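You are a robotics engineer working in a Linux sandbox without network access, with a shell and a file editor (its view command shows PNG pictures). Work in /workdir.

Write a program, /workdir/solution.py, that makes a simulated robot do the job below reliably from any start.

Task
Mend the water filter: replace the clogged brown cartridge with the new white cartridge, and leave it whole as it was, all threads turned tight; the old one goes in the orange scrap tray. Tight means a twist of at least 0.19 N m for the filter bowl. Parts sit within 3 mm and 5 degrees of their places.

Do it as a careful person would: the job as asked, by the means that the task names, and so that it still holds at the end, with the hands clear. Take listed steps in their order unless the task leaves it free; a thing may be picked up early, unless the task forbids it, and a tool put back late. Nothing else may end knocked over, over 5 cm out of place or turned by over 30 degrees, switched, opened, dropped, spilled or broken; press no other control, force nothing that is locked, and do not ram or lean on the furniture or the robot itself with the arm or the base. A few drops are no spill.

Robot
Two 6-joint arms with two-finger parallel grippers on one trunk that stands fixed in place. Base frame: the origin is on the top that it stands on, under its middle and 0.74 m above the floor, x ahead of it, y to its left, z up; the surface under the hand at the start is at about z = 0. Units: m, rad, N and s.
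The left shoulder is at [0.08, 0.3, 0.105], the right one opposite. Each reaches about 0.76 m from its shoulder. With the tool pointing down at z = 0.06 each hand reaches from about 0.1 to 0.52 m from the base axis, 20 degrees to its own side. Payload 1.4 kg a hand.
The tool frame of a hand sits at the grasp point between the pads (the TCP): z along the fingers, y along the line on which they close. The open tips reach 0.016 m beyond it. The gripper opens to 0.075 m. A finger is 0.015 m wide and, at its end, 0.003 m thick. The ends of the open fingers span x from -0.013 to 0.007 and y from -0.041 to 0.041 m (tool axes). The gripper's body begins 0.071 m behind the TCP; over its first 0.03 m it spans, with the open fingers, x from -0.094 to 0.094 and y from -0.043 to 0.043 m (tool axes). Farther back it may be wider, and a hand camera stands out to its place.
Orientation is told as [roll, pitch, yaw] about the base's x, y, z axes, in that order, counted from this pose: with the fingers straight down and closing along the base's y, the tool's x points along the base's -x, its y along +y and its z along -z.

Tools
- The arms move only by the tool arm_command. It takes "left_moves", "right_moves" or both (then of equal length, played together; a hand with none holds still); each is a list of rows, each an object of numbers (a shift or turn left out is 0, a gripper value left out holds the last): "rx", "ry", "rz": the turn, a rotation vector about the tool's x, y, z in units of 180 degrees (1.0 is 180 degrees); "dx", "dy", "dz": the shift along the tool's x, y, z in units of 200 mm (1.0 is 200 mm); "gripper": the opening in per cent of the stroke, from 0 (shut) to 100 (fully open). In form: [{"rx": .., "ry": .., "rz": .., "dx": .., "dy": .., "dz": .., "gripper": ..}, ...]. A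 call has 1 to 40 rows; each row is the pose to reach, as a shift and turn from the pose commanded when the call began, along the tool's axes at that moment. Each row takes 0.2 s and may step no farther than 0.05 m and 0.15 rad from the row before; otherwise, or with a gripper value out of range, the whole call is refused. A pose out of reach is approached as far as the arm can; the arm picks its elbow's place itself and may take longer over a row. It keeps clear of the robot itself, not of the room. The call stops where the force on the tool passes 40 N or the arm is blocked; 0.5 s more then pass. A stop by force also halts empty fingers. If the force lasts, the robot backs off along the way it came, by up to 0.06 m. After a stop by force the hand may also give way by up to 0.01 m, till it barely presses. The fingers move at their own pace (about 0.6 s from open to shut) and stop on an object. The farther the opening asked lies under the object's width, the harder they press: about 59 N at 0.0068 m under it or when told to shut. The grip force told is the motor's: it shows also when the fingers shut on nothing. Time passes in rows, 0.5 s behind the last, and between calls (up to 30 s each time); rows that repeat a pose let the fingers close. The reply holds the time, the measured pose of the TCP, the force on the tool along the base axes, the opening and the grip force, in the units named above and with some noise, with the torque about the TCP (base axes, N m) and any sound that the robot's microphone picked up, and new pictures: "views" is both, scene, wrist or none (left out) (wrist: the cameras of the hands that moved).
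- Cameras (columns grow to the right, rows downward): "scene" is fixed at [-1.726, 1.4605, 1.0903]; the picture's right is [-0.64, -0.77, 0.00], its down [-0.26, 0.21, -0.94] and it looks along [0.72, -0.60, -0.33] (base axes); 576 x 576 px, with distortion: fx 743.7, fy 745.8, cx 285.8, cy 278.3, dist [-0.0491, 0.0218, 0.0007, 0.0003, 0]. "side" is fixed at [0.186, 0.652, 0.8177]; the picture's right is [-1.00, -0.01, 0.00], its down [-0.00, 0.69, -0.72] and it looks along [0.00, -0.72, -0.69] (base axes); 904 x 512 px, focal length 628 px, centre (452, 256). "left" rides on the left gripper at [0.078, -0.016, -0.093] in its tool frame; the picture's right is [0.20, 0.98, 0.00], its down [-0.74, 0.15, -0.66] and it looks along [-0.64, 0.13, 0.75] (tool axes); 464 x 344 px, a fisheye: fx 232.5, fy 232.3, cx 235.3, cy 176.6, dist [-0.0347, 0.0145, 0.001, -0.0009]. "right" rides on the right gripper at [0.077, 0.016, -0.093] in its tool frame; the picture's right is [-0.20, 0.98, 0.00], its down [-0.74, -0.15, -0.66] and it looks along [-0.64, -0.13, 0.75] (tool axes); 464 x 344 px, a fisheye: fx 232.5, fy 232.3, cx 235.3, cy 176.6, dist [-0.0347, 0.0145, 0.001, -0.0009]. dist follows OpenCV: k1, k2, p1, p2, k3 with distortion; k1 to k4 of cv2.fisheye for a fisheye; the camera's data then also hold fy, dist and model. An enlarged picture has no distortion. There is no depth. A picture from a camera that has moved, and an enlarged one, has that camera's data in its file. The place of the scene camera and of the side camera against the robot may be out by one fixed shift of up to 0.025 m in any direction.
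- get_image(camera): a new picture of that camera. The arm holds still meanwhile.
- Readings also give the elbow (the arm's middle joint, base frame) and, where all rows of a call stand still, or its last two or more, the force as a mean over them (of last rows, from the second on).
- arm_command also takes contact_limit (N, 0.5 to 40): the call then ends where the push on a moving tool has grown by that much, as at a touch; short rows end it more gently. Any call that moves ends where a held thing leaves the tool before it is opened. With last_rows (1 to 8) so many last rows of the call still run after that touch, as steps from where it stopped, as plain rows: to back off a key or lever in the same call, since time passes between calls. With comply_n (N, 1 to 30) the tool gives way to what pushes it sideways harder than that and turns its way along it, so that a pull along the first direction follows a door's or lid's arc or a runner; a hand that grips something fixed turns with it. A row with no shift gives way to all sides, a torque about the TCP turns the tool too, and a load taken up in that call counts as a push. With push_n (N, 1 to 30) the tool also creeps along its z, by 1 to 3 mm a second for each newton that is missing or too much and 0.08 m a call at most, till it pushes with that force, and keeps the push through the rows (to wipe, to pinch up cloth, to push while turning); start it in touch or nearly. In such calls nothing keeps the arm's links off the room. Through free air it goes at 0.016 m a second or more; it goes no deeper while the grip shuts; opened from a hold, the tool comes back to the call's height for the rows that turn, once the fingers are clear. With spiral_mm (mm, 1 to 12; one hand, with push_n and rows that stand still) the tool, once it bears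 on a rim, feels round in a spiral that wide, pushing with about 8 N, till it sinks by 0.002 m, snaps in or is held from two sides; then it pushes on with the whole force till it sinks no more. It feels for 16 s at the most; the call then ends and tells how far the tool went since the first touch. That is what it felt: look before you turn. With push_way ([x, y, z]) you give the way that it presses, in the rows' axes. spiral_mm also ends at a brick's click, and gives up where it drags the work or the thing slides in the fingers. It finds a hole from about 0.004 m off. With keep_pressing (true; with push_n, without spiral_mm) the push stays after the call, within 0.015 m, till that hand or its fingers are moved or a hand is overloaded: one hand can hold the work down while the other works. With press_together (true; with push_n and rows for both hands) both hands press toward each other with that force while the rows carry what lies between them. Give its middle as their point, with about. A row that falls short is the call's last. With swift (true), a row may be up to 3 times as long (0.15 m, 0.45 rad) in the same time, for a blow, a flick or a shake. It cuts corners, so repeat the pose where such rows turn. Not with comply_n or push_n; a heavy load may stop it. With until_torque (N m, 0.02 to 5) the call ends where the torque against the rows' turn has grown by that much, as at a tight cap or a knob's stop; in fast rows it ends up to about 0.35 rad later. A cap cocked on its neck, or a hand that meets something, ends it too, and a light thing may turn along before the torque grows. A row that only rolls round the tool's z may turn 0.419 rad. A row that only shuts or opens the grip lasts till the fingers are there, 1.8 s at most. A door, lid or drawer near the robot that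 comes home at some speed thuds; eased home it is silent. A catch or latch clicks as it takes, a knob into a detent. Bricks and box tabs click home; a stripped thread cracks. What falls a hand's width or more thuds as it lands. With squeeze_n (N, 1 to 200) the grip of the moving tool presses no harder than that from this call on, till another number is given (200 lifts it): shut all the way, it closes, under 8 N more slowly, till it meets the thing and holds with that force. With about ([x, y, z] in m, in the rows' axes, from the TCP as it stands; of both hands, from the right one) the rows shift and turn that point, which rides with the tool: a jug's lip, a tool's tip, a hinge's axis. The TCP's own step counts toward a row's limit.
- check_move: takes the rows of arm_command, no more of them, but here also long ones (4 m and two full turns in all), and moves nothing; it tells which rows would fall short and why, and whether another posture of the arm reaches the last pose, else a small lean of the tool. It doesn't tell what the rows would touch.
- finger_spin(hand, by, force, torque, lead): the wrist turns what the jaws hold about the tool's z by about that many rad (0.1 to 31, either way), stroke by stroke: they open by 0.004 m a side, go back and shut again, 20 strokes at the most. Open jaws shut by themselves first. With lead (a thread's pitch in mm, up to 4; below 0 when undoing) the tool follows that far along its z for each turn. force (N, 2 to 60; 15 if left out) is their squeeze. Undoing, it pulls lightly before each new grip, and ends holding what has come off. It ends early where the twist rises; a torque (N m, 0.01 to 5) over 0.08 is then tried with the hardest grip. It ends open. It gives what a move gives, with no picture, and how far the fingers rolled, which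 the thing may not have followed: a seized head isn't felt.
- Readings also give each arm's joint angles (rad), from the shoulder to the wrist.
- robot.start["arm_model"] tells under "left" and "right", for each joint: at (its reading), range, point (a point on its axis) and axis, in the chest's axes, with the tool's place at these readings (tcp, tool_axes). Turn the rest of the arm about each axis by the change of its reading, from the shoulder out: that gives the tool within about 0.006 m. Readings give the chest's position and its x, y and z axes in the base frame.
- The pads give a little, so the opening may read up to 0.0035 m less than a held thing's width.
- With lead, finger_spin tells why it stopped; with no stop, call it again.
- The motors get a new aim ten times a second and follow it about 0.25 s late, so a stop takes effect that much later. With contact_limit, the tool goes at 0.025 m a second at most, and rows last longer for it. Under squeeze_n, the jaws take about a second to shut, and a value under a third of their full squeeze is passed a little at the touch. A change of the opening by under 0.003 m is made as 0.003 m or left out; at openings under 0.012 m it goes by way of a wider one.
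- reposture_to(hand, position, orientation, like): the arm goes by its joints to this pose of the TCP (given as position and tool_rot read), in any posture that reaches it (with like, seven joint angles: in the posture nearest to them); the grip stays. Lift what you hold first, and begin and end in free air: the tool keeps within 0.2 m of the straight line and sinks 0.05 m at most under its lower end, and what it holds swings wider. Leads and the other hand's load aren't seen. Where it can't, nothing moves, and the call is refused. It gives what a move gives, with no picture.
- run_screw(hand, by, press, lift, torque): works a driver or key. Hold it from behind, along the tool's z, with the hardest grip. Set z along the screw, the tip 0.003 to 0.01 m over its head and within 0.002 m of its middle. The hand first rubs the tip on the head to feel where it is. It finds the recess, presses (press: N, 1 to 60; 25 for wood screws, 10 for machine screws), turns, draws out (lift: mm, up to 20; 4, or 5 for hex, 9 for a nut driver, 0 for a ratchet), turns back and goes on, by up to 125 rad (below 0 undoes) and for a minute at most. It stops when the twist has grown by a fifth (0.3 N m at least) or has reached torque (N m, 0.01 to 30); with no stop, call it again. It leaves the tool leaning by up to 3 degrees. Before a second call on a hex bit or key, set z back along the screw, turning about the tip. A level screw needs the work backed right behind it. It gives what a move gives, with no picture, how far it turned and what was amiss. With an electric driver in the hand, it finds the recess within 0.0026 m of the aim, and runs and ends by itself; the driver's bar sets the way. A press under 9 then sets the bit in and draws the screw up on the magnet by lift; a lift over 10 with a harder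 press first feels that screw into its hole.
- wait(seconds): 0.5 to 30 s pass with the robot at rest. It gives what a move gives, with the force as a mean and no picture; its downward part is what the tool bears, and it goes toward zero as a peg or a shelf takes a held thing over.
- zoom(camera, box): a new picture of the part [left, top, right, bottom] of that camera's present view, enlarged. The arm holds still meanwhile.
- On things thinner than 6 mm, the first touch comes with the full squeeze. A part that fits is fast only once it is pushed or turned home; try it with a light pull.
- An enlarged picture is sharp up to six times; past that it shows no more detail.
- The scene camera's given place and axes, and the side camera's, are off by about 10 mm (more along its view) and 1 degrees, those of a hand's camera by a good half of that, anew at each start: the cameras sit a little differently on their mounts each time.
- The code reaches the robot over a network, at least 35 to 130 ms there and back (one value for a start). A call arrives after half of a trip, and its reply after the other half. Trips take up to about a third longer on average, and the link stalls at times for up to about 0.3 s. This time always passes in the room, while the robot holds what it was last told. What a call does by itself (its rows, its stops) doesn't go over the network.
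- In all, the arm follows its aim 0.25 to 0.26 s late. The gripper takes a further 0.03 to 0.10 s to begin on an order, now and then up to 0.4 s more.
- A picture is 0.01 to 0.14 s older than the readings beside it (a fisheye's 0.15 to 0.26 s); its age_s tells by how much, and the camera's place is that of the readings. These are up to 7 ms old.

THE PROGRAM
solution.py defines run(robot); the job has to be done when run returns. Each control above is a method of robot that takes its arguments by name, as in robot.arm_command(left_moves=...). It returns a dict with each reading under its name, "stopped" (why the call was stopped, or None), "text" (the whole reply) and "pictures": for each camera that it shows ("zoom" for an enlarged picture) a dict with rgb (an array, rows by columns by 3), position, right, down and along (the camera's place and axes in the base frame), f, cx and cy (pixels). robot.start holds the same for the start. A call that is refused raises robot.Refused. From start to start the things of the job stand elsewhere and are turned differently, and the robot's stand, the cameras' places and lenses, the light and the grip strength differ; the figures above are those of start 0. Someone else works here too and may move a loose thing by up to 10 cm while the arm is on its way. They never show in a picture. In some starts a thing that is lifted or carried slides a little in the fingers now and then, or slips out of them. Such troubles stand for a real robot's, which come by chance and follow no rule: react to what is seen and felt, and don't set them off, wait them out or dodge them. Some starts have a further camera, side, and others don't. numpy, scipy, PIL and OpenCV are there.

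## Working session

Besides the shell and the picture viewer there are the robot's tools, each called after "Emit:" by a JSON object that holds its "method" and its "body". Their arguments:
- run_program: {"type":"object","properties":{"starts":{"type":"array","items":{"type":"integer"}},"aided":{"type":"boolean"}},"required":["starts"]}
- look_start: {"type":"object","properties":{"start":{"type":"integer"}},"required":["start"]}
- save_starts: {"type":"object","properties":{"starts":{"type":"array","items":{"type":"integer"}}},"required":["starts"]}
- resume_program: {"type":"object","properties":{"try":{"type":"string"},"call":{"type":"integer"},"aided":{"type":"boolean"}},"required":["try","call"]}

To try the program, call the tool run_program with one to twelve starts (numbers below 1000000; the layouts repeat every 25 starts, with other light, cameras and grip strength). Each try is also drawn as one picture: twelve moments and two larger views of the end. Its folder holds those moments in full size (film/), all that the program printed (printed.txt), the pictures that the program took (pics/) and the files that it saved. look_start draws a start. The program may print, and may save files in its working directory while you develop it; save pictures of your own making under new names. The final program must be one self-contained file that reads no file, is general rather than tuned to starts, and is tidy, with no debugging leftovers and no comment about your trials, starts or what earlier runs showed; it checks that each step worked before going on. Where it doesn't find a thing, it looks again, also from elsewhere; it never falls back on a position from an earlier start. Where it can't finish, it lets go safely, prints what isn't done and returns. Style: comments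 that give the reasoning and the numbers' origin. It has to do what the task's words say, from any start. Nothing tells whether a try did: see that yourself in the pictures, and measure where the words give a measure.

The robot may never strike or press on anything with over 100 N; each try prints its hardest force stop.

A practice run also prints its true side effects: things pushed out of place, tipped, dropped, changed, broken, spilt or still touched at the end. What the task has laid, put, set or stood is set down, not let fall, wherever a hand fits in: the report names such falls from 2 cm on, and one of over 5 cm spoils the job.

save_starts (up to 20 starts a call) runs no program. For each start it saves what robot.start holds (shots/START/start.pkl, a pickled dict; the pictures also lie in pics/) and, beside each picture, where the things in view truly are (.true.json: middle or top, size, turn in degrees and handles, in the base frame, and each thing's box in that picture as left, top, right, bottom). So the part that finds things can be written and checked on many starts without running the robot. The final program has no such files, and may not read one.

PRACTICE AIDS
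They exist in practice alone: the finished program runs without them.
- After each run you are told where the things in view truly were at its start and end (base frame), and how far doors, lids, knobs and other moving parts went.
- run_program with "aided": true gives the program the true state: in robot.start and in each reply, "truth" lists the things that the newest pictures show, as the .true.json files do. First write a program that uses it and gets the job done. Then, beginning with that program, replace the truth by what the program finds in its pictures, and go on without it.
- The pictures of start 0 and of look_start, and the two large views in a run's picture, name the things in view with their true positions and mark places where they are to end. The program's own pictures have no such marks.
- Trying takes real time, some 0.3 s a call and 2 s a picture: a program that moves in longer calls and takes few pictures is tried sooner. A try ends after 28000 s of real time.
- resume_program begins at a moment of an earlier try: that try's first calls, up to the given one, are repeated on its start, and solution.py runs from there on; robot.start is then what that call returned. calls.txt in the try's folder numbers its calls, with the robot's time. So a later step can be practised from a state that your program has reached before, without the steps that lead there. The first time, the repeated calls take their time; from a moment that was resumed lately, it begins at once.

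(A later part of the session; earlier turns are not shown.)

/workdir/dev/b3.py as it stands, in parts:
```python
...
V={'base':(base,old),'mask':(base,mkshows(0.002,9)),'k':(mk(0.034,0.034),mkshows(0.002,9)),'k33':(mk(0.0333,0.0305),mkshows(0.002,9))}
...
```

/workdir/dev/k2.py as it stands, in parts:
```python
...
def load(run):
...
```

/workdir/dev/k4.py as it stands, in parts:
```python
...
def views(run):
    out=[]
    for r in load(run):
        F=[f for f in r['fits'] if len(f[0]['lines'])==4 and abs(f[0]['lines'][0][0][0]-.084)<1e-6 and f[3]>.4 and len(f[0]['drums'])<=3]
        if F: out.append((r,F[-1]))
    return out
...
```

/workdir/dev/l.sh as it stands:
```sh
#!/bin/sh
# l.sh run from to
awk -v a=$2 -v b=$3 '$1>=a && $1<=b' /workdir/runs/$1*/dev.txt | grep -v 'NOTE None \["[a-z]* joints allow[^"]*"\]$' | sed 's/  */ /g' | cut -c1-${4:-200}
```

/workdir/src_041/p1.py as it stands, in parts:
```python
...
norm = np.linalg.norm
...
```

```bash
cd /workdir; sh dev/l.sh 041_start194 495 535 300; echo; sh dev/l.sh 041_start186 340 362 260
```

```text
 495 614.7 . l n2 p [231.2 461.3 83.7] aim-p [0.4 1.4 0.4] [0.7 -0.2 -0.2] F [2.5 2.4 0.9] T [-30.0 30.0 0.0] gap 75.0 Y-148/73
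 496 614.7 LOOK l whit(231 472 16 t0) resi(353 -424 16 t0) brow(159 -108 20 t180) mesh(231 471 34 t0) mesh(352 -424 34 t0) carb(352 -423 51 t0) top (352 -424 69 t0) bowl(360 -283 73 t0 y-148)
 496 614.7 fit 0.79 L0.38 at [234.5 465.9 -1.7] moved [-2.5 -1.9 -1.7] lean [1.2 0.7] <- fit_widely
 496 614.7 > close_in left white cartridge 0.0416
 497 616.3 . l n4 p [233.4 463.3 60.0] aim-p [-0.1 2.3 -0.2] [0.5 -0.1 0.1] F [-0.1 0.3 1.6] T [-80.0 10.0 -40.0] gap 75.0 Y-148/73
 498 616.3 LOOK l whit(231 472 16 t0) resi(353 -424 16 t0) brow(159 -108 20 t180) mesh(231 471 34 t0) mesh(352 -424 34 t0) carb(352 -423 51 t0) top (352 -424 69 t0) bowl(360 -283 73 t0 y-148)
 498 616.3 fit 0.80 L0.37 at [234.5 467.2 -2.0] moved [0.0 1.3 -0.3] lean [1.2 0.6] <- follow
 499 617.8 . l n4 p [235.3 467.6 40.2] aim-p [0.4 1.1 -0.3] [0.1 -0.4 -0.3] F [ 0.5 -0.9 1.4] T [-10.0 60.0 20.0] gap 75.0 Y-148/73
 500 617.8 LOOK l whit(231 472 16 t0) resi(353 -424 16 t0) brow(159 -108 20 t180) mesh(231 471 34 t0) mesh(352 -424 34 t0) carb(352 -423 51 t0) top (352 -424 69 t0) bowl(360 -283 73 t0 y-148)
 500 617.8 fit 0.81 L0.37 at [234.4 468.7 -2.1] moved [-0.1 1.5 -0.1] lean [1.1 0.8] <- follow
 501 618.9 . l n2 p [235.4 469.3 41.2] aim-p [-0.2 -0.1 0.7] [-0.3 -0.1 -0.4] F [-1.1 -2.7 -1.3] T [30.0 30.0 50.0] gap 75.0 Y-148/73
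 502 618.9 LOOK l whit(231 472 16 t0) resi(353 -424 16 t0) brow(159 -108 20 t180) mesh(231 471 34 t0) mesh(352 -424 34 t0) carb(352 -423 51 t0) top (352 -424 69 t0) bowl(360 -283 73 t0 y-148)
 502 618.9 fit 0.81 L0.37 at [234.5 468.2 -1.6] moved [0.1 -0.6 0.4] lean [0.9 0.9] <- follow
 503 620.9 . l n1 g0 30 p [235.9 469.5 41.0] aim-p [-0.7 -0.3 0.9] [-0.1 -0.1 -0.2] F [1.1 0.1 0.4] T [-20.0 10.0 60.0] gap 53.1 Y-148/73
 504 620.9 LOOK l whit(231 472 16 t0) resi(353 -424 16 t0) brow(159 -108 20 t180) mesh(231 472 34 t0) mesh(352 -424 34 t0) carb(352 -423 51 t0) top (352 -424 69 t0) bowl(360 -283 73 t0 y-148)
 504 620.9 fit 0.81 L0.30 at [234.4 468.4 -1.6] moved [-0.1 0.3 0.0] lean [1.0 0.8] <- follow
 505 624.2 . l n13 p [235.6 469.2 84.3] aim-p [-0.0 -0.1 3.3] [-0.1 -0.1 -0.3] F [-0.8 -0.9 -2.2] T [20.0 -40.0 -10.0] gap 53.1 Y-148/73
 506 624.2 LOOK l resi(353 -424 16 t0) brow(159 -108 20 t180) mesh(352 -424 34 t0) carb(352 -423 51 t0) whit(230 472 59 t0) top (352 -424 69 t0) bowl(360 -283 73 t0 y-148) mesh(230 471 77 t0)
 506 624.2 > parting white cartridge whi+low 
 506 624.2 fit 0.32 L0.38 at [236.0 470.9 0.3] moved [1.6 2.5 1.9] lean [1.2 1.3] <- fit
 506 624.2 fit 0.91 L0.30 at [233.6 467.7 41.9] moved [-0.2 -0.3 0.2] lean [1.3 1.1] <- fit
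 506 624.2 fit 0.89 L0.21 at [234.4 468.4 66.6] moved [0.1 -0.0 -0.1] lean [1.0 0.9] <- fit
 506 624.2 fit 0.40 L0.19 at [238.4 472.5 2.5] moved [4.0 4.1 4.1] lean [1.8 2.6] <- fit
 506 624.2 < parting whi+low
 506 624.2 > recover
 506 624.2 STEP ['bas', 'bow', 'res+upp+car+str'] ['whi+low', None]
 506 624.2 > stack left filter -0.0943
 508 626.5 NOTE stopped in row 5 (left hand): the held thing left the tool; the commanded pose is now the measured one ['stopped in row 5 (left hand): the held thing left the tool; the commanded pose is now the measured one']
 508 626.5 . l n16 p [276.6 363.1 114.9] aim-p [0.0 0.0 0.0] [0.0 0.0 0.0] F [2.4 1.1 1.6] T [0.0 -20.0 -70.0] gap 38.0 Y-148/73
 508 626.5 ! TROUBLE the left arm was stopped on its way: stopped in row 5 (left hand): the held thing left the tool; the commanded pose is now the measured one
 508 626.5 > recover
 508 626.5 > lose left
 508 626.5 > withdraw left
 509 627.3 . l n1 p [276.5 363.2 114.9] aim-p [0.1 -0.1 0.0] [-0.1 -0.1 0.1] F [-0.9 0.6 0.7] T [20.0 10.0 20.0] gap 17.9 Y-148/73
 510 628.5 . l n1 g100 200 p [276.5 363.2 114.9] aim-p [0.1 -0.1 0.0] [-0.1 -0.1 0.1] F [0.5 0.4 0.9] T [0.0 -50.0 20.0] gap 75.0 Y-148/73
 511 629.5 . l n2 p [276.2 363.4 114.7] aim-p [1.7 -0.7 0.3] [-0.2 -0.7 0.2] F [ 0.9 -0.7 0.3] T [20.0 90.0 -30.0] gap 75.0 Y-148/73
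 511 629.5 > seek white cartridge
 513 633.2 . l n15 p [321.5 301.4 330.1] aim-p [-1.5 -1.4 -0.1] [-0.7 0.1 0.1] F [ 0.3 -0.4 -2.9] T [20.0 -50.0 -10.0] gap 75.0 Y-148/73
 516 636.5 . l n12 p [207.3 87.1 329.4] aim-p [1.8 -0.1 0.6] [-0.4 -0.1 0.2] F [0. 1.8 1.7] T [80.0 30.0 -50.0] gap 75.0 Y-148/73
 519 643.1 . l n29 p [208.3 86.2 328.7] aim-p [0.8 0.8 1.3] [0.5 -0.7 0.1] F [ 0.1 -0.2 2. ] T [-30.0 40.0 -20.0] gap 75.0 Y-148/73
 522 646.3 . l n12 p [321.1 299.3 331.4] aim-p [-1.1 0.7 -1.4] [0.2 0.2 -0.6] F [-0.4 -1.4 -2.8] T [10.0 -10.0 70.0] gap 75.0 Y-148/73
 525 649.5 . l n12 p [207.6 512.4 328.7] aim-p [1.5 0.6 1.3] [0.2 -0.3 -0.3] F [ 0. -1.7 -1.5] T [-40.0 50.0 60.0] gap 75.0 Y-148/73
 528 656.1 . l n29 p [208.8 512.9 329.3] aim-p [0.3 0.1 0.7] [-0.4 -0.5 0.4] F [-1.3 -0.1 0.1] T [10.0 -20.0 -40.0] gap 75.0 Y-148/73
 531 660.6 . l n18 p [320.0 448.3 329.3] aim-p [-0.2 1.7 0.7] [0.7 0.2 -0.0] F [-0.2 1.3 -0.7] T [-60.0 -30.0 20.0] gap 75.0 Y-148/73
 531 660.6 STEP ['bas', 'bow', 'res+upp+car+str', 'whi+low'] [None, None]
 531 660.6 > take white cartridge whi+low left h0.033/t10 -0.3234
 532 662.1 . l n1 g100 200 p [319.9 448.5 329.4] aim-p [-0.1 1.5 0.6] [0.6 0.1 0.0] F [-0.2 0.2 -0.8] T [-70.0 20.0 -20.0] gap 75.0 Y-148/73
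 534 665.2 . l n12 p [295.8 425.1 85.0] aim-p [1.8 -0.8 -0.9] [-0.3 -0.5 -0.7] F [-0.6 1. 1.3] T [10.0 70.0 90.0] gap 75.0 Y-148/73
 535 665.2 LOOK l whit(299 432 16 t0) resi(353 -424 16 t0) brow(159 -108 20 t180) mesh(298 431 34 t0) mesh(352 -424 34 t0) carb(352 -423 51 t0) top (352 -424 69 t0) bowl(360 -283 73 t0 y-148)
 535 665.2 fit 0.83 L0.38 at [300.1 426.2 -2.5] moved [-4.6 4.3 -2.5] lean [0.5 0.6] <- fit_widely
 535 665.2 > close_in left white cartridge 0.0416

 340 428.2 . r n1 g0 200 p [164.0 -13.8 344.3] aim-p [-0.8 -2.3 0.6] [0.2 0.3 -0.3] F [-1.8 -2.1 -0.6] T [-60.0 -90.0 -60.0] gap 51.0 Y-45/73
 341 429.0 . l n1 g0 200 p [163.2 28.9 346.0] aim-p [-3.5 -1.8 4.3] [-0.8 -0.5 -0.7] F [-2. -0.2 -1.7] T [90.0 20.0 90.0] gap 54.1 Y-45/73
 342 429.0 LOOK r tray(191 -94 14 t0) whit(14 116 16 t0) resi(430 -280 16 t0) mesh(430 -280 34 t0) carb(431 -280 51 t0) top (431 -280 69 t0) bowl(268 -281 73 t0 y-45) mesh(151 20 353 t91) brow(151 3 353 t91)
 342 429.0 fit 0.61 L0.34 at [162.5 -16.5 342.2] moved [0.6 -0.3 -0.6] lean [-2.3 57.2] <- follow
 343 432.6 . l n15 p [161.8 57.4 352.6] aim-p [-2.4 -0.4 -2.6] [0.4 0.9 -0.7] F [ 0.1 -2. 2.2] T [-50.0 -90.0 20.0] gap 54.1 Y-45/73
 343 432.6 . r n15 p [168.1 -43.1 348.6] aim-p [-3.6 -2.9 -3.6] [-0.7 0.9 0.3] F [0.4 1.7 1.8] T [40.0 -40.0 -90.0] gap 51.0 Y-45/73
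 344 433.5 . l n1 p [162.7 57.8 352.9] aim-p [-0.9 -0.4 -0.3] [0.1 0.0 -0.2] F [ 1. -0.8 0.6] T [-10.0 -20.0 50.0] gap 54.1 Y-45/73
 344 433.5 . r n1 p [167.0 -39.6 346.9] aim-p [1.1 -3.5 1.7] [0.4 -0.6 -0.6] F [-0.2 -2.5 -0.7] T [-30.0 30.0 80.0] gap 51.0 Y-45/73
 345 434.2 . l n1 g0 30 p [162.7 57.6 352.8] aim-p [-0.9 -0.2 -0.2] [0.1 0.0 -0.2] F [-0.3 -0.2 0.8] T [-40.0 -20.0 -40.0] gap 54.1 Y-45/73
 346 435.0 . r n1 g0 30 p [168.5 -40.2 347.9] aim-p [-0.4 -2.9 0.7] [0.3 -0.4 -0.4] F [-0.7 0.7 -0.4] T [-50.0 30.0 0.0] gap 51.1 Y-45/73
 347 435.9 . l n2 p [167.7 86.6 350.6] aim-p [-6.2 0.8 1.7] [0.0 -0.2 -1.8] F [ 0.4 -1. 1.9] T [10.0 30.0 20.0] gap 54.1 Y-45/73
 347 435.9 . r n2 p [175.4 -69.2 347.8] aim-p [-6.1 -3.9 0.9] [-0.1 -0.2 1.3] F [-1.4 0.6 -1.3] T [-30.0 70.0 -30.0] gap 51.1 Y-45/73
 348 435.9 LOOK l tray(191 -94 14 t0) whit(14 116 16 t0) resi(430 -280 16 t0) mesh(430 -280 34 t0) carb(431 -280 51 t0) top (431 -280 69 t0) bowl(268 -281 73 t0 y-45) brow(160 -56 357 t90) mesh(153 80 359 t92)
 348 435.9 fit 0.76 L0.22 at [167.8 67.4 354.3] moved [0.0 0.4 0.0] lean [-1.9 57.2] <- fit
 348 435.9 fit 0.69 L0.21 at [167.8 68.1 353.4] moved [0.0 1.1 -0.9] lean [-1.9 57.3] <- fit
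 349 435.9 LOOK r tray(191 -94 14 t0) whit(14 116 16 t0) resi(430 -280 16 t0) mesh(430 -280 34 t0) carb(431 -280 51 t0) top (431 -280 69 t0) bowl(268 -281 73 t0 y-45) brow(159 -56 356 t90) mesh(151 80 359 t92)
 349 435.9 fit 0.46 L0.17 at [171.3 -73.5 343.8] moved [0.7 0.6 -0.3] lean [-1.2 57.3] <- fit
 349 435.9 fit 0.44 L0.17 at [171.1 -72.5 345.0] moved [0.5 1.6 0.8] lean [-1.2 57.3] <- fit
 349 435.9 fit 0.45 L0.17 at [171.0 -75.2 342.1] moved [0.2 10.9 -2.0] lean [-1.4 57.3] <- fit
 349 435.9 ! TROUBLE the brown cartridge can't be made out in the hand
 349 435.9 > recover
 349 435.9 STEP ['bas', 'whi', 'bow', 'res+upp+car+str'] ['low', 'bro']
 349 435.9 > scrap right 1.0272
 351 441.4 . l n23 p [321.6 449.2 330.5] aim-p [-1.8 0.8 -0.5] [0.4 0.9 0.0] F [-1.7 -2.1 -4.5] T [-30.0 -90.0 10.0] gap 54.1 Y-45/73
 353 445.8 . r n18 p [190.4 -85.2 86.7] aim-p [0.4 -1.6 -2.4] [-0.1 -0.5 -0.3] F [ 0.6 -0.4 1.9] T [-20.0 50.0 30.0] gap 51.1 Y-45/73
 354 445.8 LOOK r tray(191 -94 14 t0) whit(14 116 16 t0) resi(430 -280 16 t0) mesh(430 -280 34 t0) carb(431 -280 51 t0) top (431 -280 69 t0) bowl(268 -281 73 t0 y-45) brow(188 -75 74 t177) mesh(320 458 333 t45)
 354 445.8 fit 0.63 L0.17 at [188.0 -87.0 88.3] moved [1.2 -0.3 -1.2] lean [-0.9 -0.8] <- fit
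 354 445.8 fit 0.59 L0.18 at [189.7 -83.3 84.6] moved [2.9 3.4 -4.9] lean [-0.1 0.6] <- fit
 354 445.8 fit 0.86 L0.36 at [191.1 -104.8 -8.5] moved [2.9 -17.0 -8.5] lean [3.7 1.1] <- fit_widely
 355 447.2 . r n3 p [199.5 -101.2 76.8] aim-p [-0.5 1.1 -1.5] [0.6 0.1 0.8] F [-1.5 -0.2 0.9] T [-90.0 -30.0 -40.0] gap 51.1 Y-45/73
 356 447.2 LOOK r tray(191 -94 14 t0) whit(14 116 16 t0) resi(430 -280 16 t0) mesh(430 -280 34 t0) carb(431 -280 51 t0) brow(197 -92 64 t179) top (431 -280 69 t0) bowl(268 -281 73 t0 y-45) mesh(320 458 333 t45)
 356 447.2 fit 0.56 L0.17 at [197.4 -102.5 78.0] moved [0.4 0.2 -0.4] lean [-3.8 -1.3] <- fit
 356 447.2 fit 0.57 L0.18 at [198.7 -100.3 75.5] moved [1.7 2.4 -3.0] lean [-2.9 0.0] <- fit
 356 447.2 fit 0.53 L0.17 at [197.2 -102.8 78.5] moved [-0.6 -0.3 -11.9] lean [-4.1 -1.6] <- fit
 356 447.2 fit 0.85 L0.33 at [188.5 -102.3 -7.5] moved [-2.7 2.5 0.9] lean [4.2 0.9] <- follow
 357 448.9 . r n5 p [192.4 -100.1 41.1] aim-p [0.5 2.3 -0.4] [1.0 -0.1 0.0] F [-0.3 -0.3 1.5] T [-80.0 10.0 -10.0] gap 51.1 Y-45/73
 358 448.9 LOOK r tray(191 -94 14 t0) whit(14 116 16 t0) resi(430 -280 16 t0) brow(191 -91 28 t178) mesh(430 -280 34 t0) carb(431 -280 51 t0) top (431 -280 69 t0) bowl(268 -281 73 t0 y-45) mesh(319 458 332 t45)
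 358 448.9 fit 0.77 L0.17 at [191.4 -101.3 42.2] moved [0.8 0.6 -0.1] lean [-3.8 -0.8] <- fit
 358 448.9 fit 0.70 L0.17 at [191.6 -100.7 41.4] moved [1.0 1.2 -0.8] lean [-3.5 -0.2] <- fit
 358 448.9 fit 0.82 L0.34 at [190.1 -101.3 -6.6] moved [1.7 1.0 0.9] lean [4.4 1.2] <- follow
 358 448.9 > lower right 0.0300
 359 449.8 . r n1 p [192.6 -99.8 38.7] aim-p [0.3 2.0 -0.5] [0.9 -0.2 -0.0] F [-0.9 0.3 2.3] T [-60.0 -50.0 -20.0] gap 51.1 Y-45/73
 360 450.6 . r n1 p [192.4 -100.3 36.0] aim-p [0.5 2.5 -0.3] [1.0 -0.3 -0.0] F [0.2 0.3 1.8] T [-100.0 10.0 -40.0] gap 51.1 Y-45/73
 361 451.3 . r n1 p [192.8 -99.5 33.4] aim-p [0.1 1.7 -0.2] [0.9 -0.2 -0.0] F [-0.5 -0.5 2. ] T [-70.0 -30.0 0.0] gap 51.1 Y-45/73
 362 452.1 . r n1 p [192.3 -99.0 32.8] aim-p [0.6 1.2 -2.1] [0.9 -0.2 -0.1] F [ 0.9 -1. 10.4] T [20.0 -100.0 30.0] gap 51.1 Y-45/73
 362 452.1 < lower 0.0082
 362 452.1 > withdraw right 0.0660
```

```bash
cd /workdir; for f in $(grep -l "left the tool" runs/*/dev.txt); do n=$(grep -m1 "left the tool" $f | awk '{print $1}'); for n in $(grep "NOTE.*left the tool" $f | awk '{print $1}'); do echo "$f $n $(awk -v n=$n '$1<=n' $f | grep -E '> (take|stack|set_aside|scrap|pull_apart)' | tail -1 | sed 's/  */ /g')"; awk -v n=$n '$1==n' $f | grep ' \. ' | sed 's/  */ /g' | cut -c1-70; awk -v n=$n '$1>n' $f | grep -m1 LOOK | sed 's/  */ /g' | cut -c1-260; done; done; ls runs | sed 's/_.*//' | uniq -c | tail -16 | tr '\n' ' '
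```

```text
runs/029_start33/dev.txt 314  282 392.6 > pull_apart left
 314 425.6 . l n2 p [162.2 87.0 352.2] aim-p [0.0 0.0 0.0] [0.0 0.0 0.
 314 425.6 . r n2 p [156.1 -72.4 340.3] aim-p [0.0 0.0 0.0] [0.0 0.0 0
 315 425.6 LOOK l tray(282 -196 14 t0) whit(151 -113 16 t0) resi(354 -375 16 t0) brow(77 144 16 t0) mesh(354 -375 34 t0) carb(354 -376 51 t0) top (354 -376 69 t0) bowl(489 -140 73 t0 y-14) mesh(150 83 353 t89)
runs/030_start37/dev.txt 395  395 516.1 > take white cartridge whi+low right h0.033/t25 2.9902
 395 516.1 . l n3 p [109.1 -14.9 94.2] aim-p [0.0 0.0 0.0] [0.0 0.0 0.
runs/031_start74/dev.txt 695  695 859.4 > take bowl bow right h0.065/t45 -0.5102
 695 859.4 . l n13 p [318.8 449.8 329.3] aim-p [0.0 0.0 0.0] [0.0 0.0 
runs/035_start136/dev.txt 328  328 439.6 > take filter bro+low left h0.033/t10 -0.9934
 328 439.6 . l n29 p [210.3 385.8 67.8] aim-p [0.0 0.0 0.0] [0.0 0.0 0
 332 446.5 LOOK l tray(191 -94 14 t0) whit(235 385 16 t0) resi(496 -344 16 t0) mesh(496 -344 34 t0) carb(497 -344 51 t0) brow(166 130 58 t0) top (497 -344 69 t0) bowl(271 -383 73 t0 y16) mesh(166 130 76 t0)
runs/036_start171/dev.txt 354  349 437.4 > set_aside left
 354 448.2 . l n1 p [208.7 439.6 56.9] aim-p [0.0 0.0 0.0] [0.0 0.0 0.
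 381 488.4 LOOK l tray(170 -137 14 t0) whit(211 428 16 t0) resi(381 -311 16 t0) mesh(381 -311 34 t0) carb(381 -311 51 t0) brow(165 130 58 t0) top (381 -311 69 t0) bowl(377 -148 73 t0 y-132) mesh(165 130 76 t0)
runs/041_start184/dev.txt 402  385 475.8 > take filter bro+low left h0.033/t10 -0.0672
 402 496.3 . l n13 p [163.4 225.2 103.7] aim-p [0.0 0.0 0.0] [0.0 0.0 
 406 500.6 LOOK l tray(174 -22 14 t0) whit(44 143 16 t0) resi(438 -202 16 t0) mesh(437 -203 34 t0) carb(437 -203 51 t0) brow(165 229 58 t0) top (438 -202 69 t0) bowl(412 -35 73 t0 y-112) mesh(165 229 76 t0)
runs/041_start184/dev.txt 543  528 651.9 > take white cartridge whi+low left h0.033/t10 -1.2627
 543 664.3 . l n13 p [32.1 139.2 75.5] aim-p [0.0 0.0 0.0] [0.0 0.0 0.
 570 711.7 LOOK l tray(174 -22 14 t0) whit(45 143 16 t0) resi(438 -202 16 t0) brow(174 -23 20 t180) mesh(44 143 34 t0) mesh(437 -203 34 t0) carb(437 -203 51 t0) top (438 -202 69 t0) bowl(412 -35 73 t0 y-112)
runs/041_start194/dev.txt 508  506 624.2 > stack left filter -0.0943
 508 626.5 . l n16 p [276.6 363.1 114.9] aim-p [0.0 0.0 0.0] [0.0 0.0 
 535 665.2 LOOK l whit(299 432 16 t0) resi(353 -424 16 t0) brow(159 -108 20 t180) mesh(298 431 34 t0) mesh(352 -424 34 t0) carb(352 -423 51 t0) top (352 -424 69 t0) bowl(360 -283 73 t0 y-148)
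      6 026       1 027       1 028       6 029      10 030      12 031      12 032       1 033      12 034      12 035      12 036       1 037       1 038       1 039       1 040      12 041 
```

```bash
cd /workdir; sh dev/l.sh 041_start191 280 330 200 | grep -v LOOK | cut -c1-170; echo; sh dev/l.sh 041_start184 505 530 200 | grep -v "LOOK\|fit_widely" | cut -c1-170
```

```text
 280 405.2 . l n7 p [170.6 -58.9 187.4] aim-p [-1.1 2.9 -0.7] [-0.1 1.5 4.9] F [3.3 0.6 0.5] T [120.0 110.0 -660.0] gap 34.4 Y-63/113
 280 405.2 > lifts left 
 281 406.0 . l n1 p [171.1 -58.9 187.4] aim-p [-0.5 0.0 0.0] [0.2 -0.2 -1.0] F [ 1.1 -1.8 1.6] T [40.0 160.0 90.0] gap 34.0 Y-63/113
 282 407.0 . l n2 p [171.5 -59.0 191.2] aim-p [-0.3 -0.1 3.2] [-0.1 -0.1 -0.1] F [ 0.1 0.9 -3.8] T [-50.0 -20.0 70.0] gap 34.0 Y-63/116
 283 408.0 . l n2 p [170.7 -58.0 187.4] aim-p [-0.1 -0.9 0.0] [-0.1 -0.3 -0.8] F [ 0.4 -2.8 5.4] T [190.0 130.0 40.0] gap 34.0 Y-64/113
 283 408.0 < lifts True
 283 408.0 > withdraw left
 284 408.7 . l n1 p [170.8 -58.0 187.4] aim-p [-0.1 0.0 0.0] [0.1 0.1 0.2] F [ 0. -2.5 4.9] T [180.0 110.0 20.0] gap 34.0 Y-64/113
 285 409.7 . l n1 g100 200 p [171.5 -57.6 186.8] aim-p [-0.8 -0.4 0.6] [0.1 -0.0 0.1] F [ 0.8 -2.3 2.2] T [20.0 -50.0 10.0] gap 74.9 Y-64/113
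 286 411.9 . l n8 p [152.5 -31.2 237.4] aim-p [-0.2 3.4 0.5] [0.5 -0.4 0.6] F [ 0.6 0.6 -2.3] T [-50.0 0.0 0.0] gap 74.9 Y-64/113
 286 411.9 > recover
 286 411.9 STEP ['bas+bro+low+res+upp+car+str+bow', 'whi'] [None, None]
 286 411.9 > take filter bow left h0.070/t37 -1.2739
 287 412.7 . l n1 g100 200 p [152.4 -30.7 237.3] aim-p [-0.1 2.9 0.6] [0.4 -0.4 0.6] F [ 0.4 -0.2 -1.6] T [-80.0 0.0 -80.0] gap 74.9 Y-64/113
 289 414.3 . l n4 p [151.9 -2.4 197.8] aim-p [0.7 -0.2 1.2] [-0.1 -0.6 -0.6] F [ 0.5 -1.9 0.9] T [30.0 -10.0 80.0] gap 74.9 Y-64/113
 290 414.3 fit 0.71 L0.86 at [170.3 -57.8 -4.1] moved [-1.3 6.8 -4.1] lean [0.5 -1.7] <- fit_widely
 290 414.3 > close_in left filter 0.0997
 291 416.4 . l n7 p [162.2 -29.7 156.7] aim-p [0.1 -0.8 -1.3] [0.1 -0.4 -0.5] F [-1.1 0.4 2.2] T [50.0 0.0 50.0] gap 74.9 Y-64/113
 292 416.4 fit 0.72 L0.83 at [172.0 -59.9 -3.2] moved [1.7 -2.1 0.9] lean [0.6 -1.5] <- follow
 293 418.2 . l n5 p [169.1 -48.6 131.6] aim-p [0.9 0.3 -0.3] [-0.2 -0.5 -0.2] F [-0.2 -0.4 2. ] T [60.0 10.0 50.0] gap 74.9 Y-64/113
 294 418.2 fit 0.65 L0.83 at [172.7 -60.9 -2.0] moved [0.7 -1.0 1.1] lean [0.5 -1.3] <- follow
 295 419.7 . l n4 p [172.2 -58.6 115.5] aim-p [1.1 -1.6 0.8] [-0.4 -0.0 0.2] F [-1. 1. -0.1] T [40.0 -30.0 30.0] gap 74.9 Y-64/113
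 296 419.7 fit 0.73 L0.74 at [173.8 -60.8 -1.6] moved [1.1 0.1 0.4] lean [0.5 -1.3] <- follow
 297 420.8 . l n2 p [172.3 -58.6 115.8] aim-p [0.8 -0.3 1.6] [0.0 -0.2 -0.2] F [-1.1 0. -0.2] T [-10.0 -20.0 50.0] gap 74.9 Y-64/113
 298 420.8 fit 0.75 L0.73 at [172.7 -60.6 -1.5] moved [-1.1 0.2 0.1] lean [0.5 -1.3] <- follow
 299 421.9 . l n2 p [171.0 -60.5 118.7] aim-p [1.6 3.0 -0.7] [0.7 -0.5 0.3] F [-0.9 2.9 -2.6] T [-70.0 -20.0 -20.0] gap 74.9 Y-64/113
 300 421.9 fit 0.74 L0.72 at [171.9 -61.4 -0.6] moved [-0.8 -0.7 0.9] lean [0.3 -1.2] <- follow
 301 423.2 . l n1 g0 30 p [171.0 -60.1 118.6] aim-p [1.6 2.6 -0.6] [0.5 -0.5 0.2] F [-0.4 2.4 -0.5] T [-80.0 40.0 -30.0] gap 66.6 Y-64/113
 302 423.2 fit 0.73 L0.64 at [171.9 -60.6 -1.4] moved [-0.0 0.8 -0.8] lean [0.4 -1.5] <- follow
 303 425.7 . l n9 p [171.8 -60.5 145.8] aim-p [1.0 2.0 1.9] [0.4 -0.4 0.2] F [ 0.2 -0.6 -6.2] T [-160.0 50.0 30.0] gap 66.4 Y-62/113
 304 425.7 > parting filter bow 
 304 425.7 fit 0.75 L0.54 at [172.2 -59.6 -0.6] moved [0.3 1.0 0.7] lean [0.4 -1.4] <- fit
 304 425.7 fit 0.43 L0.37 at [174.8 -63.6 68.8] moved [1.8 -1.5 2.2] lean [0.3 -0.7] <- fit
 304 425.7 fit 0.63 L0.96 at [171.7 -58.8 0.2] moved [-0.2 1.9 1.5] lean [0.4 -1.2] <- fit
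 304 425.7 < parting None
 304 425.7 > lower left 0.0270
 305 426.7 . l n1 p [171.8 -60.1 145.5] aim-p [1.0 1.6 -0.3] [0.3 -0.4 0.2] F [ 2.4 -3.9 1.9] T [20.0 30.0 -10.0] gap 66.4 Y-62/113
 306 427.5 . l n1 p [171.8 -60.1 145.0] aim-p [1.0 1.6 -2.3] [0.5 -0.4 0.2] F [ 0.9 -1.6 6.1] T [190.0 70.0 -20.0] gap 66.4 Y-62/113
 307 428.3 . l n1 p [172.8 -60.4 144.4] aim-p [0.0 1.9 -4.2] [0.9 -0.1 0.1] F [ 0.1 -1. 7.3] T [180.0 -10.0 50.0] gap 66.4 Y-62/113
 307 428.3 < lower 0.0018
 307 428.3 ! TROUBLE the bowl didn't come up
 307 428.3 > recover
 307 428.3 > withdraw left
 308 429.0 . l n1 p [172.5 -60.9 144.8] aim-p [0.3 0.5 -0.4] [0.1 -0.1 0.1] F [-0.5 3.3 -0.8] T [20.0 -20.0 20.0] gap 66.4 Y-62/113
 309 429.8 . l n1 g100 200 p [172.3 -60.8 145.2] aim-p [0.5 0.4 -0.8] [0.1 -0.1 0.1] F [-0.8 0.1 0. ] T [-20.0 0.0 -20.0] gap 75.0 Y-62/113
 310 432.4 . l n10 p [155.2 -3.3 199.8] aim-p [0.3 2.6 0.4] [0.8 -0.4 0.3] F [ 0.6 2. -2.1] T [-40.0 50.0 -30.0] gap 75.0 Y-62/113
 310 432.4 STEP ['bas+bro+low+res+upp+car+str+bow', 'whi'] [None, None]
 310 432.4 > unscrew
 312 438.4 . l n26 p [322.7 450.6 328.6] aim-p [-2.9 -0.6 1.4] [0.2 0.5 -0.5] F [ 0. 0.1 -3.2] T [0.0 -70.0 60.0] gap 75.0 Y-62/113
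 313 439.4 . r n1 g100 200 p [319.2 -448.8 330.6] aim-p [0.6 -1.2 -0.6] [0.0 0.0 -0.0] F [0.6 1. 0.2] T [20.0 0.0 -10.0] gap 75.0 Y-62/113
 315 444.7 . r n23 p [135.6 -87.7 235.1] aim-p [0.4 -4.6 -2.1] [-0.5 -0.3 -0.4] F [ 0.5 -0.1 1.7] T [50.0 0.0 80.0] gap 75.0 Y-62/113
 316 444.7 fit 0.22 L0.55 at [172.1 -51.2 2.9] moved [-0.2 13.2 2.9] lean [0.2 -1.3] <- fit_widely
 316 444.7 fit 0.19 L0.55 at [170.8 -51.7 5.2] moved [-19.4 12.7 5.2] lean [2.6 -1.8] <- fit_widely
 316 444.7 fit 0.24 L0.42 at [155.8 -65.4 -5.2] moved [-16.5 -19.0 -5.2] lean [0.1 4.5] <- fit_widely
 316 444.7 fit 0.22 L0.57 at [166.3 -50.7 15.6] moved [-5.9 13.7 -2.4] lean [3.2 -3.1] <- fit_widely
 316 444.7 fit 0.25 L0.42 at [151.0 -67.7 -2.9] moved [-3.3 -3.3 -2.9] lean [0.4 4.8] <- fit_widely
 316 444.7 fit 0.73 L0.61 at [204.1 -122.3 -11.3] moved [31.8 -39.9 -11.3] lean [-1.4 6.7] <- fit_widely
 316 444.7 fit 0.27 L0.40 at [144.1 -65.7 -25.9] moved [-28.2 -1.3 -7.9] lean [4.7 -1.0] <- fit_widely
 316 444.7 ! TROUBLE the filter stands 0.037 m from where it was seen
 316 444.7 > recover
 316 444.7 STEP ['bas+bro+low+res+upp+car+str+bow', 'whi'] [None, None]
 316 444.7 > unscrew
 317 446.0 . r n1 g100 200 p [135.6 -88.1 234.9] aim-p [0.4 -4.2 -1.9] [-0.5 -0.2 -0.2] F [0.9 0.6 2. ] T [40.0 30.0 10.0] gap 75.0 Y-62/113
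 319 447.3 . r n3 p [152.5 -113.4 228.6] aim-p [0.6 -2.9 -0.6] [-0.3 -0.5 -0.7] F [0.2 2.2 2.2] T [40.0 40.0 60.0] gap 75.0 Y-62/113
 320 447.3 fit 0.75 L0.42 at [196.4 -122.5 -14.1] moved [-1.0 -31.5 -14.1] lean [0.0 7.3] <- fit_widely
 320 447.3 > close_in right filter 0.0600
 321 448.8 . r n4 p [152.2 -118.0 215.3] aim-p [0.7 -2.6 0.1] [-0.2 -0.2 -0.2] F [ 1.9 -0.9 -2.1] T [30.0 50.0 40.0] gap 75.0 Y-62/113
 322 448.8 fit 0.74 L0.46 at [197.2 -119.5 -11.7] moved [0.8 2.9 2.4] lean [-0.1 6.8] <- follow
 323 450.5 . r n5 p [178.4 -107.0 189.8] aim-p [-0.3 2.1 -0.2] [0.4 0.5 0.8] F [-1.9 2.1 2.6] T [-30.0 -40.0 -30.0] gap 75.0 Y-62/113
 324 450.5 fit 0.75 L0.42 at [190.0 -113.8 -12.4] moved [-7.2 5.8 -0.7] lean [0.4 6.6] <- follow
 325 451.6 . r n2 p [172.4 -99.4 187.7] aim-p [-1.8 -0.4 0.2] [0.3 0.4 0.2] F [ 1.3 -2.9 -2.5] T [-10.0 -70.0 10.0] gap 75.0 Y-62/113
 326 451.6 fit 0.82 L0.44 at [188.5 -114.7 -11.0] moved [-1.5 -0.9 1.5] lean [0.6 6.6] <- follow
 327 452.7 . r n2 p [172.4 -101.6 190.1] aim-p [-0.5 -2.3 0.8] [-0.5 0.0 0.2] F [ 1.3 -1.2 -1.8] T [60.0 -30.0 0.0] gap 75.0 Y-62/113
 328 452.7 fit 0.78 L0.44 at [189.6 -115.6 -10.4] moved [1.1 -0.9 0.6] lean [0.4 6.7] <- follow
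 329 454.2 . r n4 p [186.0 -97.4 176.3] aim-p [-0.6 2.1 -0.8] [0.3 0.2 0.6] F [-1.2 1.4 2. ] T [-40.0 -20.0 -60.0] gap 75.0 Y-62/113
 330 454.2 fit 0.83 L0.41 at [187.1 -114.1 -11.2] moved [-2.5 1.5 -0.9] lean [0.9 6.9] <- follow

 505 610.9 . l n6 p [28.0 148.8 83.9] aim-p [-0.0 0.4 2.3] [0.1 0.2 0.6] F [ 1. -0.1 -1.5] T [-60.0 0.0 -40.0] gap 74.8 Y-112/73
 506 610.9 > recover
 506 610.9 STEP ['bas', 'whi+low', 'bow', 'res+upp+car+str'] [None, None]
 506 610.9 > take white cartridge whi+low right h0.033/t36 2.1065
 508 617.6 . l n28 p [318.4 448.5 329.5] aim-p [1.4 1.5 0.5] [0.4 -0.2 -0.1] F [-1.5 -1.4 -3.9] T [0.0 10.0 30.0] gap 74.8 Y-112/73
 509 618.6 . r n1 g100 200 p [315.0 -450.6 330.6] aim-p [4.8 0.6 -0.6] [-0.0 -0.4 0.7] F [2.3 0.2 3.7] T [20.0 100.0 -70.0] gap 75.0 Y-112/73
 511 626.7 . r n36 p [50.6 112.6 84.0] aim-p [-1.5 -0.8 -1.0] [-0.2 0.2 0.9] F [0.7 0. 0.8] T [40.0 -40.0 -40.0] gap 75.0 Y-112/73
 512 626.7 > close_in right white cartridge 0.0507
 513 628.2 . r n4 p [46.6 130.7 96.8] aim-p [2.5 2.5 -0.5] [0.8 -0.7 0.4] F [0.4 0.4 0.9] T [-50.0 20.0 -10.0] gap 75.0 Y-112/73
 514 628.2 fit 0.86 L0.36 at [33.1 166.6 15.4] moved [0.3 0.9 0.6] lean [-1.1 -4.0] <- follow
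 515 630.1 . r n5 p [38.8 146.9 70.3] aim-p [1.8 3.2 1.0] [0.6 -0.3 -0.4] F [ 0. -3. 1.9] T [-40.0 0.0 100.0] gap 75.0 Y-112/73
 516 630.1 fit 0.83 L0.35 at [31.3 165.1 14.8] moved [-1.7 -1.4 -0.6] lean [-1.1 -3.9] <- follow
 517 631.3 . r n2 p [36.9 146.9 71.2] aim-p [1.8 2.2 2.2] [0.8 -0.3 -0.3] F [ 0.7 0.4 -0.1] T [0.0 20.0 70.0] gap 75.0 Y-112/73
 518 631.3 fit 0.83 L0.35 at [31.3 165.2 15.7] moved [-0.0 0.1 0.9] lean [-1.1 -4.0] <- follow
 519 632.4 NOTE None ["right hand out of reach, approached as far as the arm can: row 2 (row 2: the arm would meet the robot's body; short by 0.011 m and 0.0 rad)"]
 519 632.4 . r n3 p [33.8 151.1 64.9] aim-p [0.0 0.0 0.0] [0.0 0.0 0.0] F [-0.3 -3.7 -0.2] T [-40.0 40.0 50.0] gap 75.0 Y-112/73
 519 632.4 ! TROUBLE the right hand was stopped: out of reach
 519 632.4 ! TROUBLE the right hand was stopped: out of reach
 519 632.4 > recover
 519 632.4 > withdraw right
 520 633.2 . r n1 p [33.8 151.2 65.1] aim-p [0.0 -0.1 -0.2] [0.0 0.0 0.0] F [ 0. -3.1 -0.4] T [-50.0 0.0 70.0] gap 75.0 Y-112/73
 521 634.1 . r n1 g100 200 p [33.8 151.3 65.1] aim-p [0.0 -0.2 -0.2] [-0.0 0.1 0.1] F [ 0.1 -2.9 1. ] T [-30.0 30.0 90.0] gap 75.0 Y-112/73
 522 635.9 . r n6 p [47.4 132.8 97.0] aim-p [-0.4 -3.6 -0.2] [-1.0 0.3 1.0] F [-0.5 3.8 -0.1] T [30.0 -70.0 -30.0] gap 75.0 Y-112/73
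 522 635.9 STEP ['bas', 'whi+low', 'bow', 'res+upp+car+str'] [None, None]
 522 635.9 > take white cartridge whi+low left h0.033/t10 -1.3034
 524 644.1 . r n37 p [315.3 -453.8 326.8] aim-p [4.5 3.8 3.2] [-0.4 0.6 0.1] F [ 0. -0.2 -2.6] T [-30.0 -80.0 50.0] gap 75.0 Y-112/73
 525 644.9 . l n1 g100 200 p [318.8 449.0 330.3] aim-p [1.0 1.0 -0.3] [0.3 -0.2 -0.2] F [-0.1 -1. -0.4] T [-40.0 40.0 30.0] gap 74.8 Y-112/73
 527 651.9 . l n30 p [28.9 164.6 84.0] aim-p [-0.1 1.4 0.1] [0.4 -0.3 0.4] F [ 0. -1.8 0.2] T [-30.0 10.0 -30.0] gap 74.8 Y-112/73
 528 651.9 ! TROUBLE the white cartridge stands 0.017 m from where it was seen
 528 651.9 > recover
 528 651.9 STEP ['bas', 'whi+low', 'bow', 'res+upp+car+str'] [None, None]
 528 651.9 > take white cartridge whi+low left h0.033/t10 -1.2627
 529 653.0 . l n1 g100 200 p [28.9 164.7 84.0] aim-p [-0.1 1.3 0.1] [0.4 -0.2 0.4] F [0.5 0.2 2. ] T [-10.0 30.0 -20.0] gap 74.8 Y-112/73
```

```bash
cd /workdir; cat > dev/q9.py <<'E'
# end offsets of the parts from the bowl's axis
import pickle,glob,sys,numpy as np
sys.path.insert(0,'/workdir')
np.set_printoptions(precision=1,suppress=True,linewidth=200)
for d in sorted(sum((glob.glob(f'/workdir/runs/{r}_*') for r in sys.argv[1:]),[])):
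    try: V=pickle.load(open(d+'/views.pkl','rb'))
    except Exception as e: continue
    T=V[-1]['truth']
    if not T: print(d[14:],'-'); continue
    T=[t for t in T if 'centre' in t]
    b=[t for t in T if 'bowl' in t['name']]
    if not b: continue
    c=np.array(b[0]['centre'])
    P=sorted([t for t in T if np.linalg.norm(np.array(t['centre'])[:2]-c[:2])<.02 and t is not b[0]],key=lambda t:t['centre'][2])
    print(d[14:],c*1000,' '.join('%s%s t%s'%(t['name'][:3],(np.array(t['centre'])-c)[:2]*1000,t['tilt']) for t in P))
print(T)
E
python3 dev/q9.py 035 036 041 | cut -c1-260; ls runs/041_start178 | grep -v state_; ls runs/041_start178/film; head -c 600 runs/041_start178/film/*.json | head -30
```

```text
035_start128 [488. -47.  73.] 
035_start130 [165. 130. 107.] whi[1. 0.] t0 mes[ 1. -1.] t0 res[ 1. -1.] t0 mes[ 1. -1.] t0 car[ 0. -2.] t0 top[ 0. -2.] t0
035_start132 [165. -70. 107.] whi[0. 0.] t0 mes[-1.  0.] t0 res[-1. -1.] t0 mes[-1. -1.] t0 car[ 0. -1.] t0 top[ 0. -1.] t0
035_start134 -
035_start136 -
035_start138 [165.  30. 107.] whi[0. 1.] t0 mes[0. 1.] t0 res[-1.  2.] t0 mes[-1.  2.] t0 car[-1.  1.] t0 top[-1.  1.] t1
035_start140 -
035_start141 [165. -70. 107.] whi[0. 0.] t0 mes[0. 0.] t0 res[1. 1.] t0 mes[1. 1.] t0 car[1. 1.] t0 top[1. 1.] t0
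035_start142 [165. -70. 107.] whi[ 0. -1.] t0 mes[ 1. -1.] t0 res[1. 0.] t0 mes[1. 0.] t0 car[1. 0.] t0 top[1. 0.] t0
035_start144 [165. 230. 107.] whi[ 0. -1.] t0 mes[-1. -1.] t0 res[0. 0.] t0 mes[ 0. -1.] t0 car[ 1. -1.] t0 top[1. 0.] t0
035_start67 -
035_start78 -
036_start150 [ 165. -170.  107.] whi[0. 1.] t0 mes[0. 1.] t0 res[1. 1.] t0 mes[1. 1.] t0 car[1. 2.] t0 top[1. 2.] t0
036_start151 [ 400. -279.  107.] whi[-1.  0.] t0 mes[-1. -1.] t0 res[-2. -1.] t0 mes[-2. -1.] t0 car[-2. -1.] t0 top[-2. -1.] t0
036_start152 -
036_start154 [165. 130. 107.] whi[0. 1.] t0 mes[1. 1.] t0 res[0. 1.] t0 mes[0. 1.] t0 car[0. 1.] t0 top[0. 1.] t0
036_start156 [165.  30. 107.] whi[ 0. -1.] t0 mes[-1. -1.] t1 res[-1. -1.] t1 mes[ 0. -1.] t1 car[ 0. -1.] t1 top[ 0. -1.] t1
036_start158 [165. 130. 107.] whi[ 0. -1.] t0 mes[-1.  0.] t0 res[ 0. -1.] t0 mes[ 0. -1.] t0 car[-1. -1.] t0 top[-1. -1.] t0
036_start160 [165. 130. 107.] whi[ 0. -1.] t0 mes[0. 0.] t0 res[0. 0.] t0 mes[-1.  0.] t0 car[-1.  0.] t0 top[-1.  0.] t0
036_start162 [165. 130. 107.] whi[ 0. -1.] t0 mes[ 1. -1.] t0 res[ 1. -2.] t0 mes[ 1. -2.] t0 car[ 1. -2.] t0 top[ 1. -2.] t0
036_start164 -
036_start168 -
036_start170 -
036_start171 [165. 130. 107.] whi[ 0. -1.] t0 mes[ 0. -1.] t0 res[ 0. -2.] t0 mes[ 0. -2.] t0 car[ 1. -2.] t0 top[ 1. -2.] t0
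041_start178 [165. 230. 107.] whi[-1. -1.] t0 mes[-1. -1.] t0 res[-1. -1.] t0 mes[ 0. -2.] t0 car[ 0. -3.] t0 top[ 0. -2.] t0
041_start180 -
041_start182 [165. -70. 107.] whi[0. 0.] t0 mes[0. 0.] t0 res[0. 0.] t0 mes[ 0. -1.] t0 car[ 0. -1.] t0 top[-1. -1.] t0
041_start184 [165. 230. 107.] whi[ 0. -1.] t0 mes[-1. -1.] t0 res[-1. -2.] t0 mes[ 0. -3.] t0 car[ 0. -3.] t0 top[ 0. -2.] t0
041_start186 -
041_start188 -
041_start190 [165. 130. 107.] whi[ 0. -1.] t0 mes[0. 0.] t0 res[0. 0.] t0 mes[0. 0.] t0 car[0. 0.] t0 top[0. 0.] t0
041_start191 [165. -70. 107.] whi[ 0. -1.] t0 mes[0. 0.] t0 res[ 0. -1.] t0 mes[ 0. -1.] t0 car[-1. -1.] t0 top[-1.  0.] t0
041_start194 [165. 230. 107.] whi[0. 1.] t0 mes[0. 0.] t0 res[0. 0.] t0 mes[1. 0.] t0 car[ 0. -1.] t0 top[0. 0.] t0
041_start197 -
041_start198 [165. 130. 107.] whi[ 0. -1.] t0 mes[-1.  0.] t0 res[ 0. -1.] t0 mes[ 0. -1.] t0 car[0. 0.] t0 top[0. 0.] t0
041_start199 [165. 130. 107.] whi[ 0. -1.] t0 mes[0. 0.] t0 res[0. 0.] t0 mes[0. 0.] t0 car[0. 0.] t0 top[0. 0.] t0
[{'name': 'white cartridge', 'centre': [0.165, 0.129, 0.058], 'size': [0.052, 0.052, 0.032], 'yaw': 107.0, 'tilt': 0, 'foot_top_z': [0.042, 0.074]}, {'name': 'mesh screen', 'centre': [0.165, 0.13, 0.076], 'size': [0.055, 0.055, 0.017], 'yaw': -90.0, 'tilt': 0,
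calls.txt
dev.txt
film
film.png
pics
printed.txt
solution.py
views.pkl
00_0s.png
01_44s.png
02_86s.png
03_132s.png
04_186s.png
05_258s.png
06_397s.png
07_554s.png
08_722s.png
09_845s.png
10_988s.png
11_1113s.pnghead: cannot open 'runs/041_start178/film/*.json' for reading: No such file or directory
```

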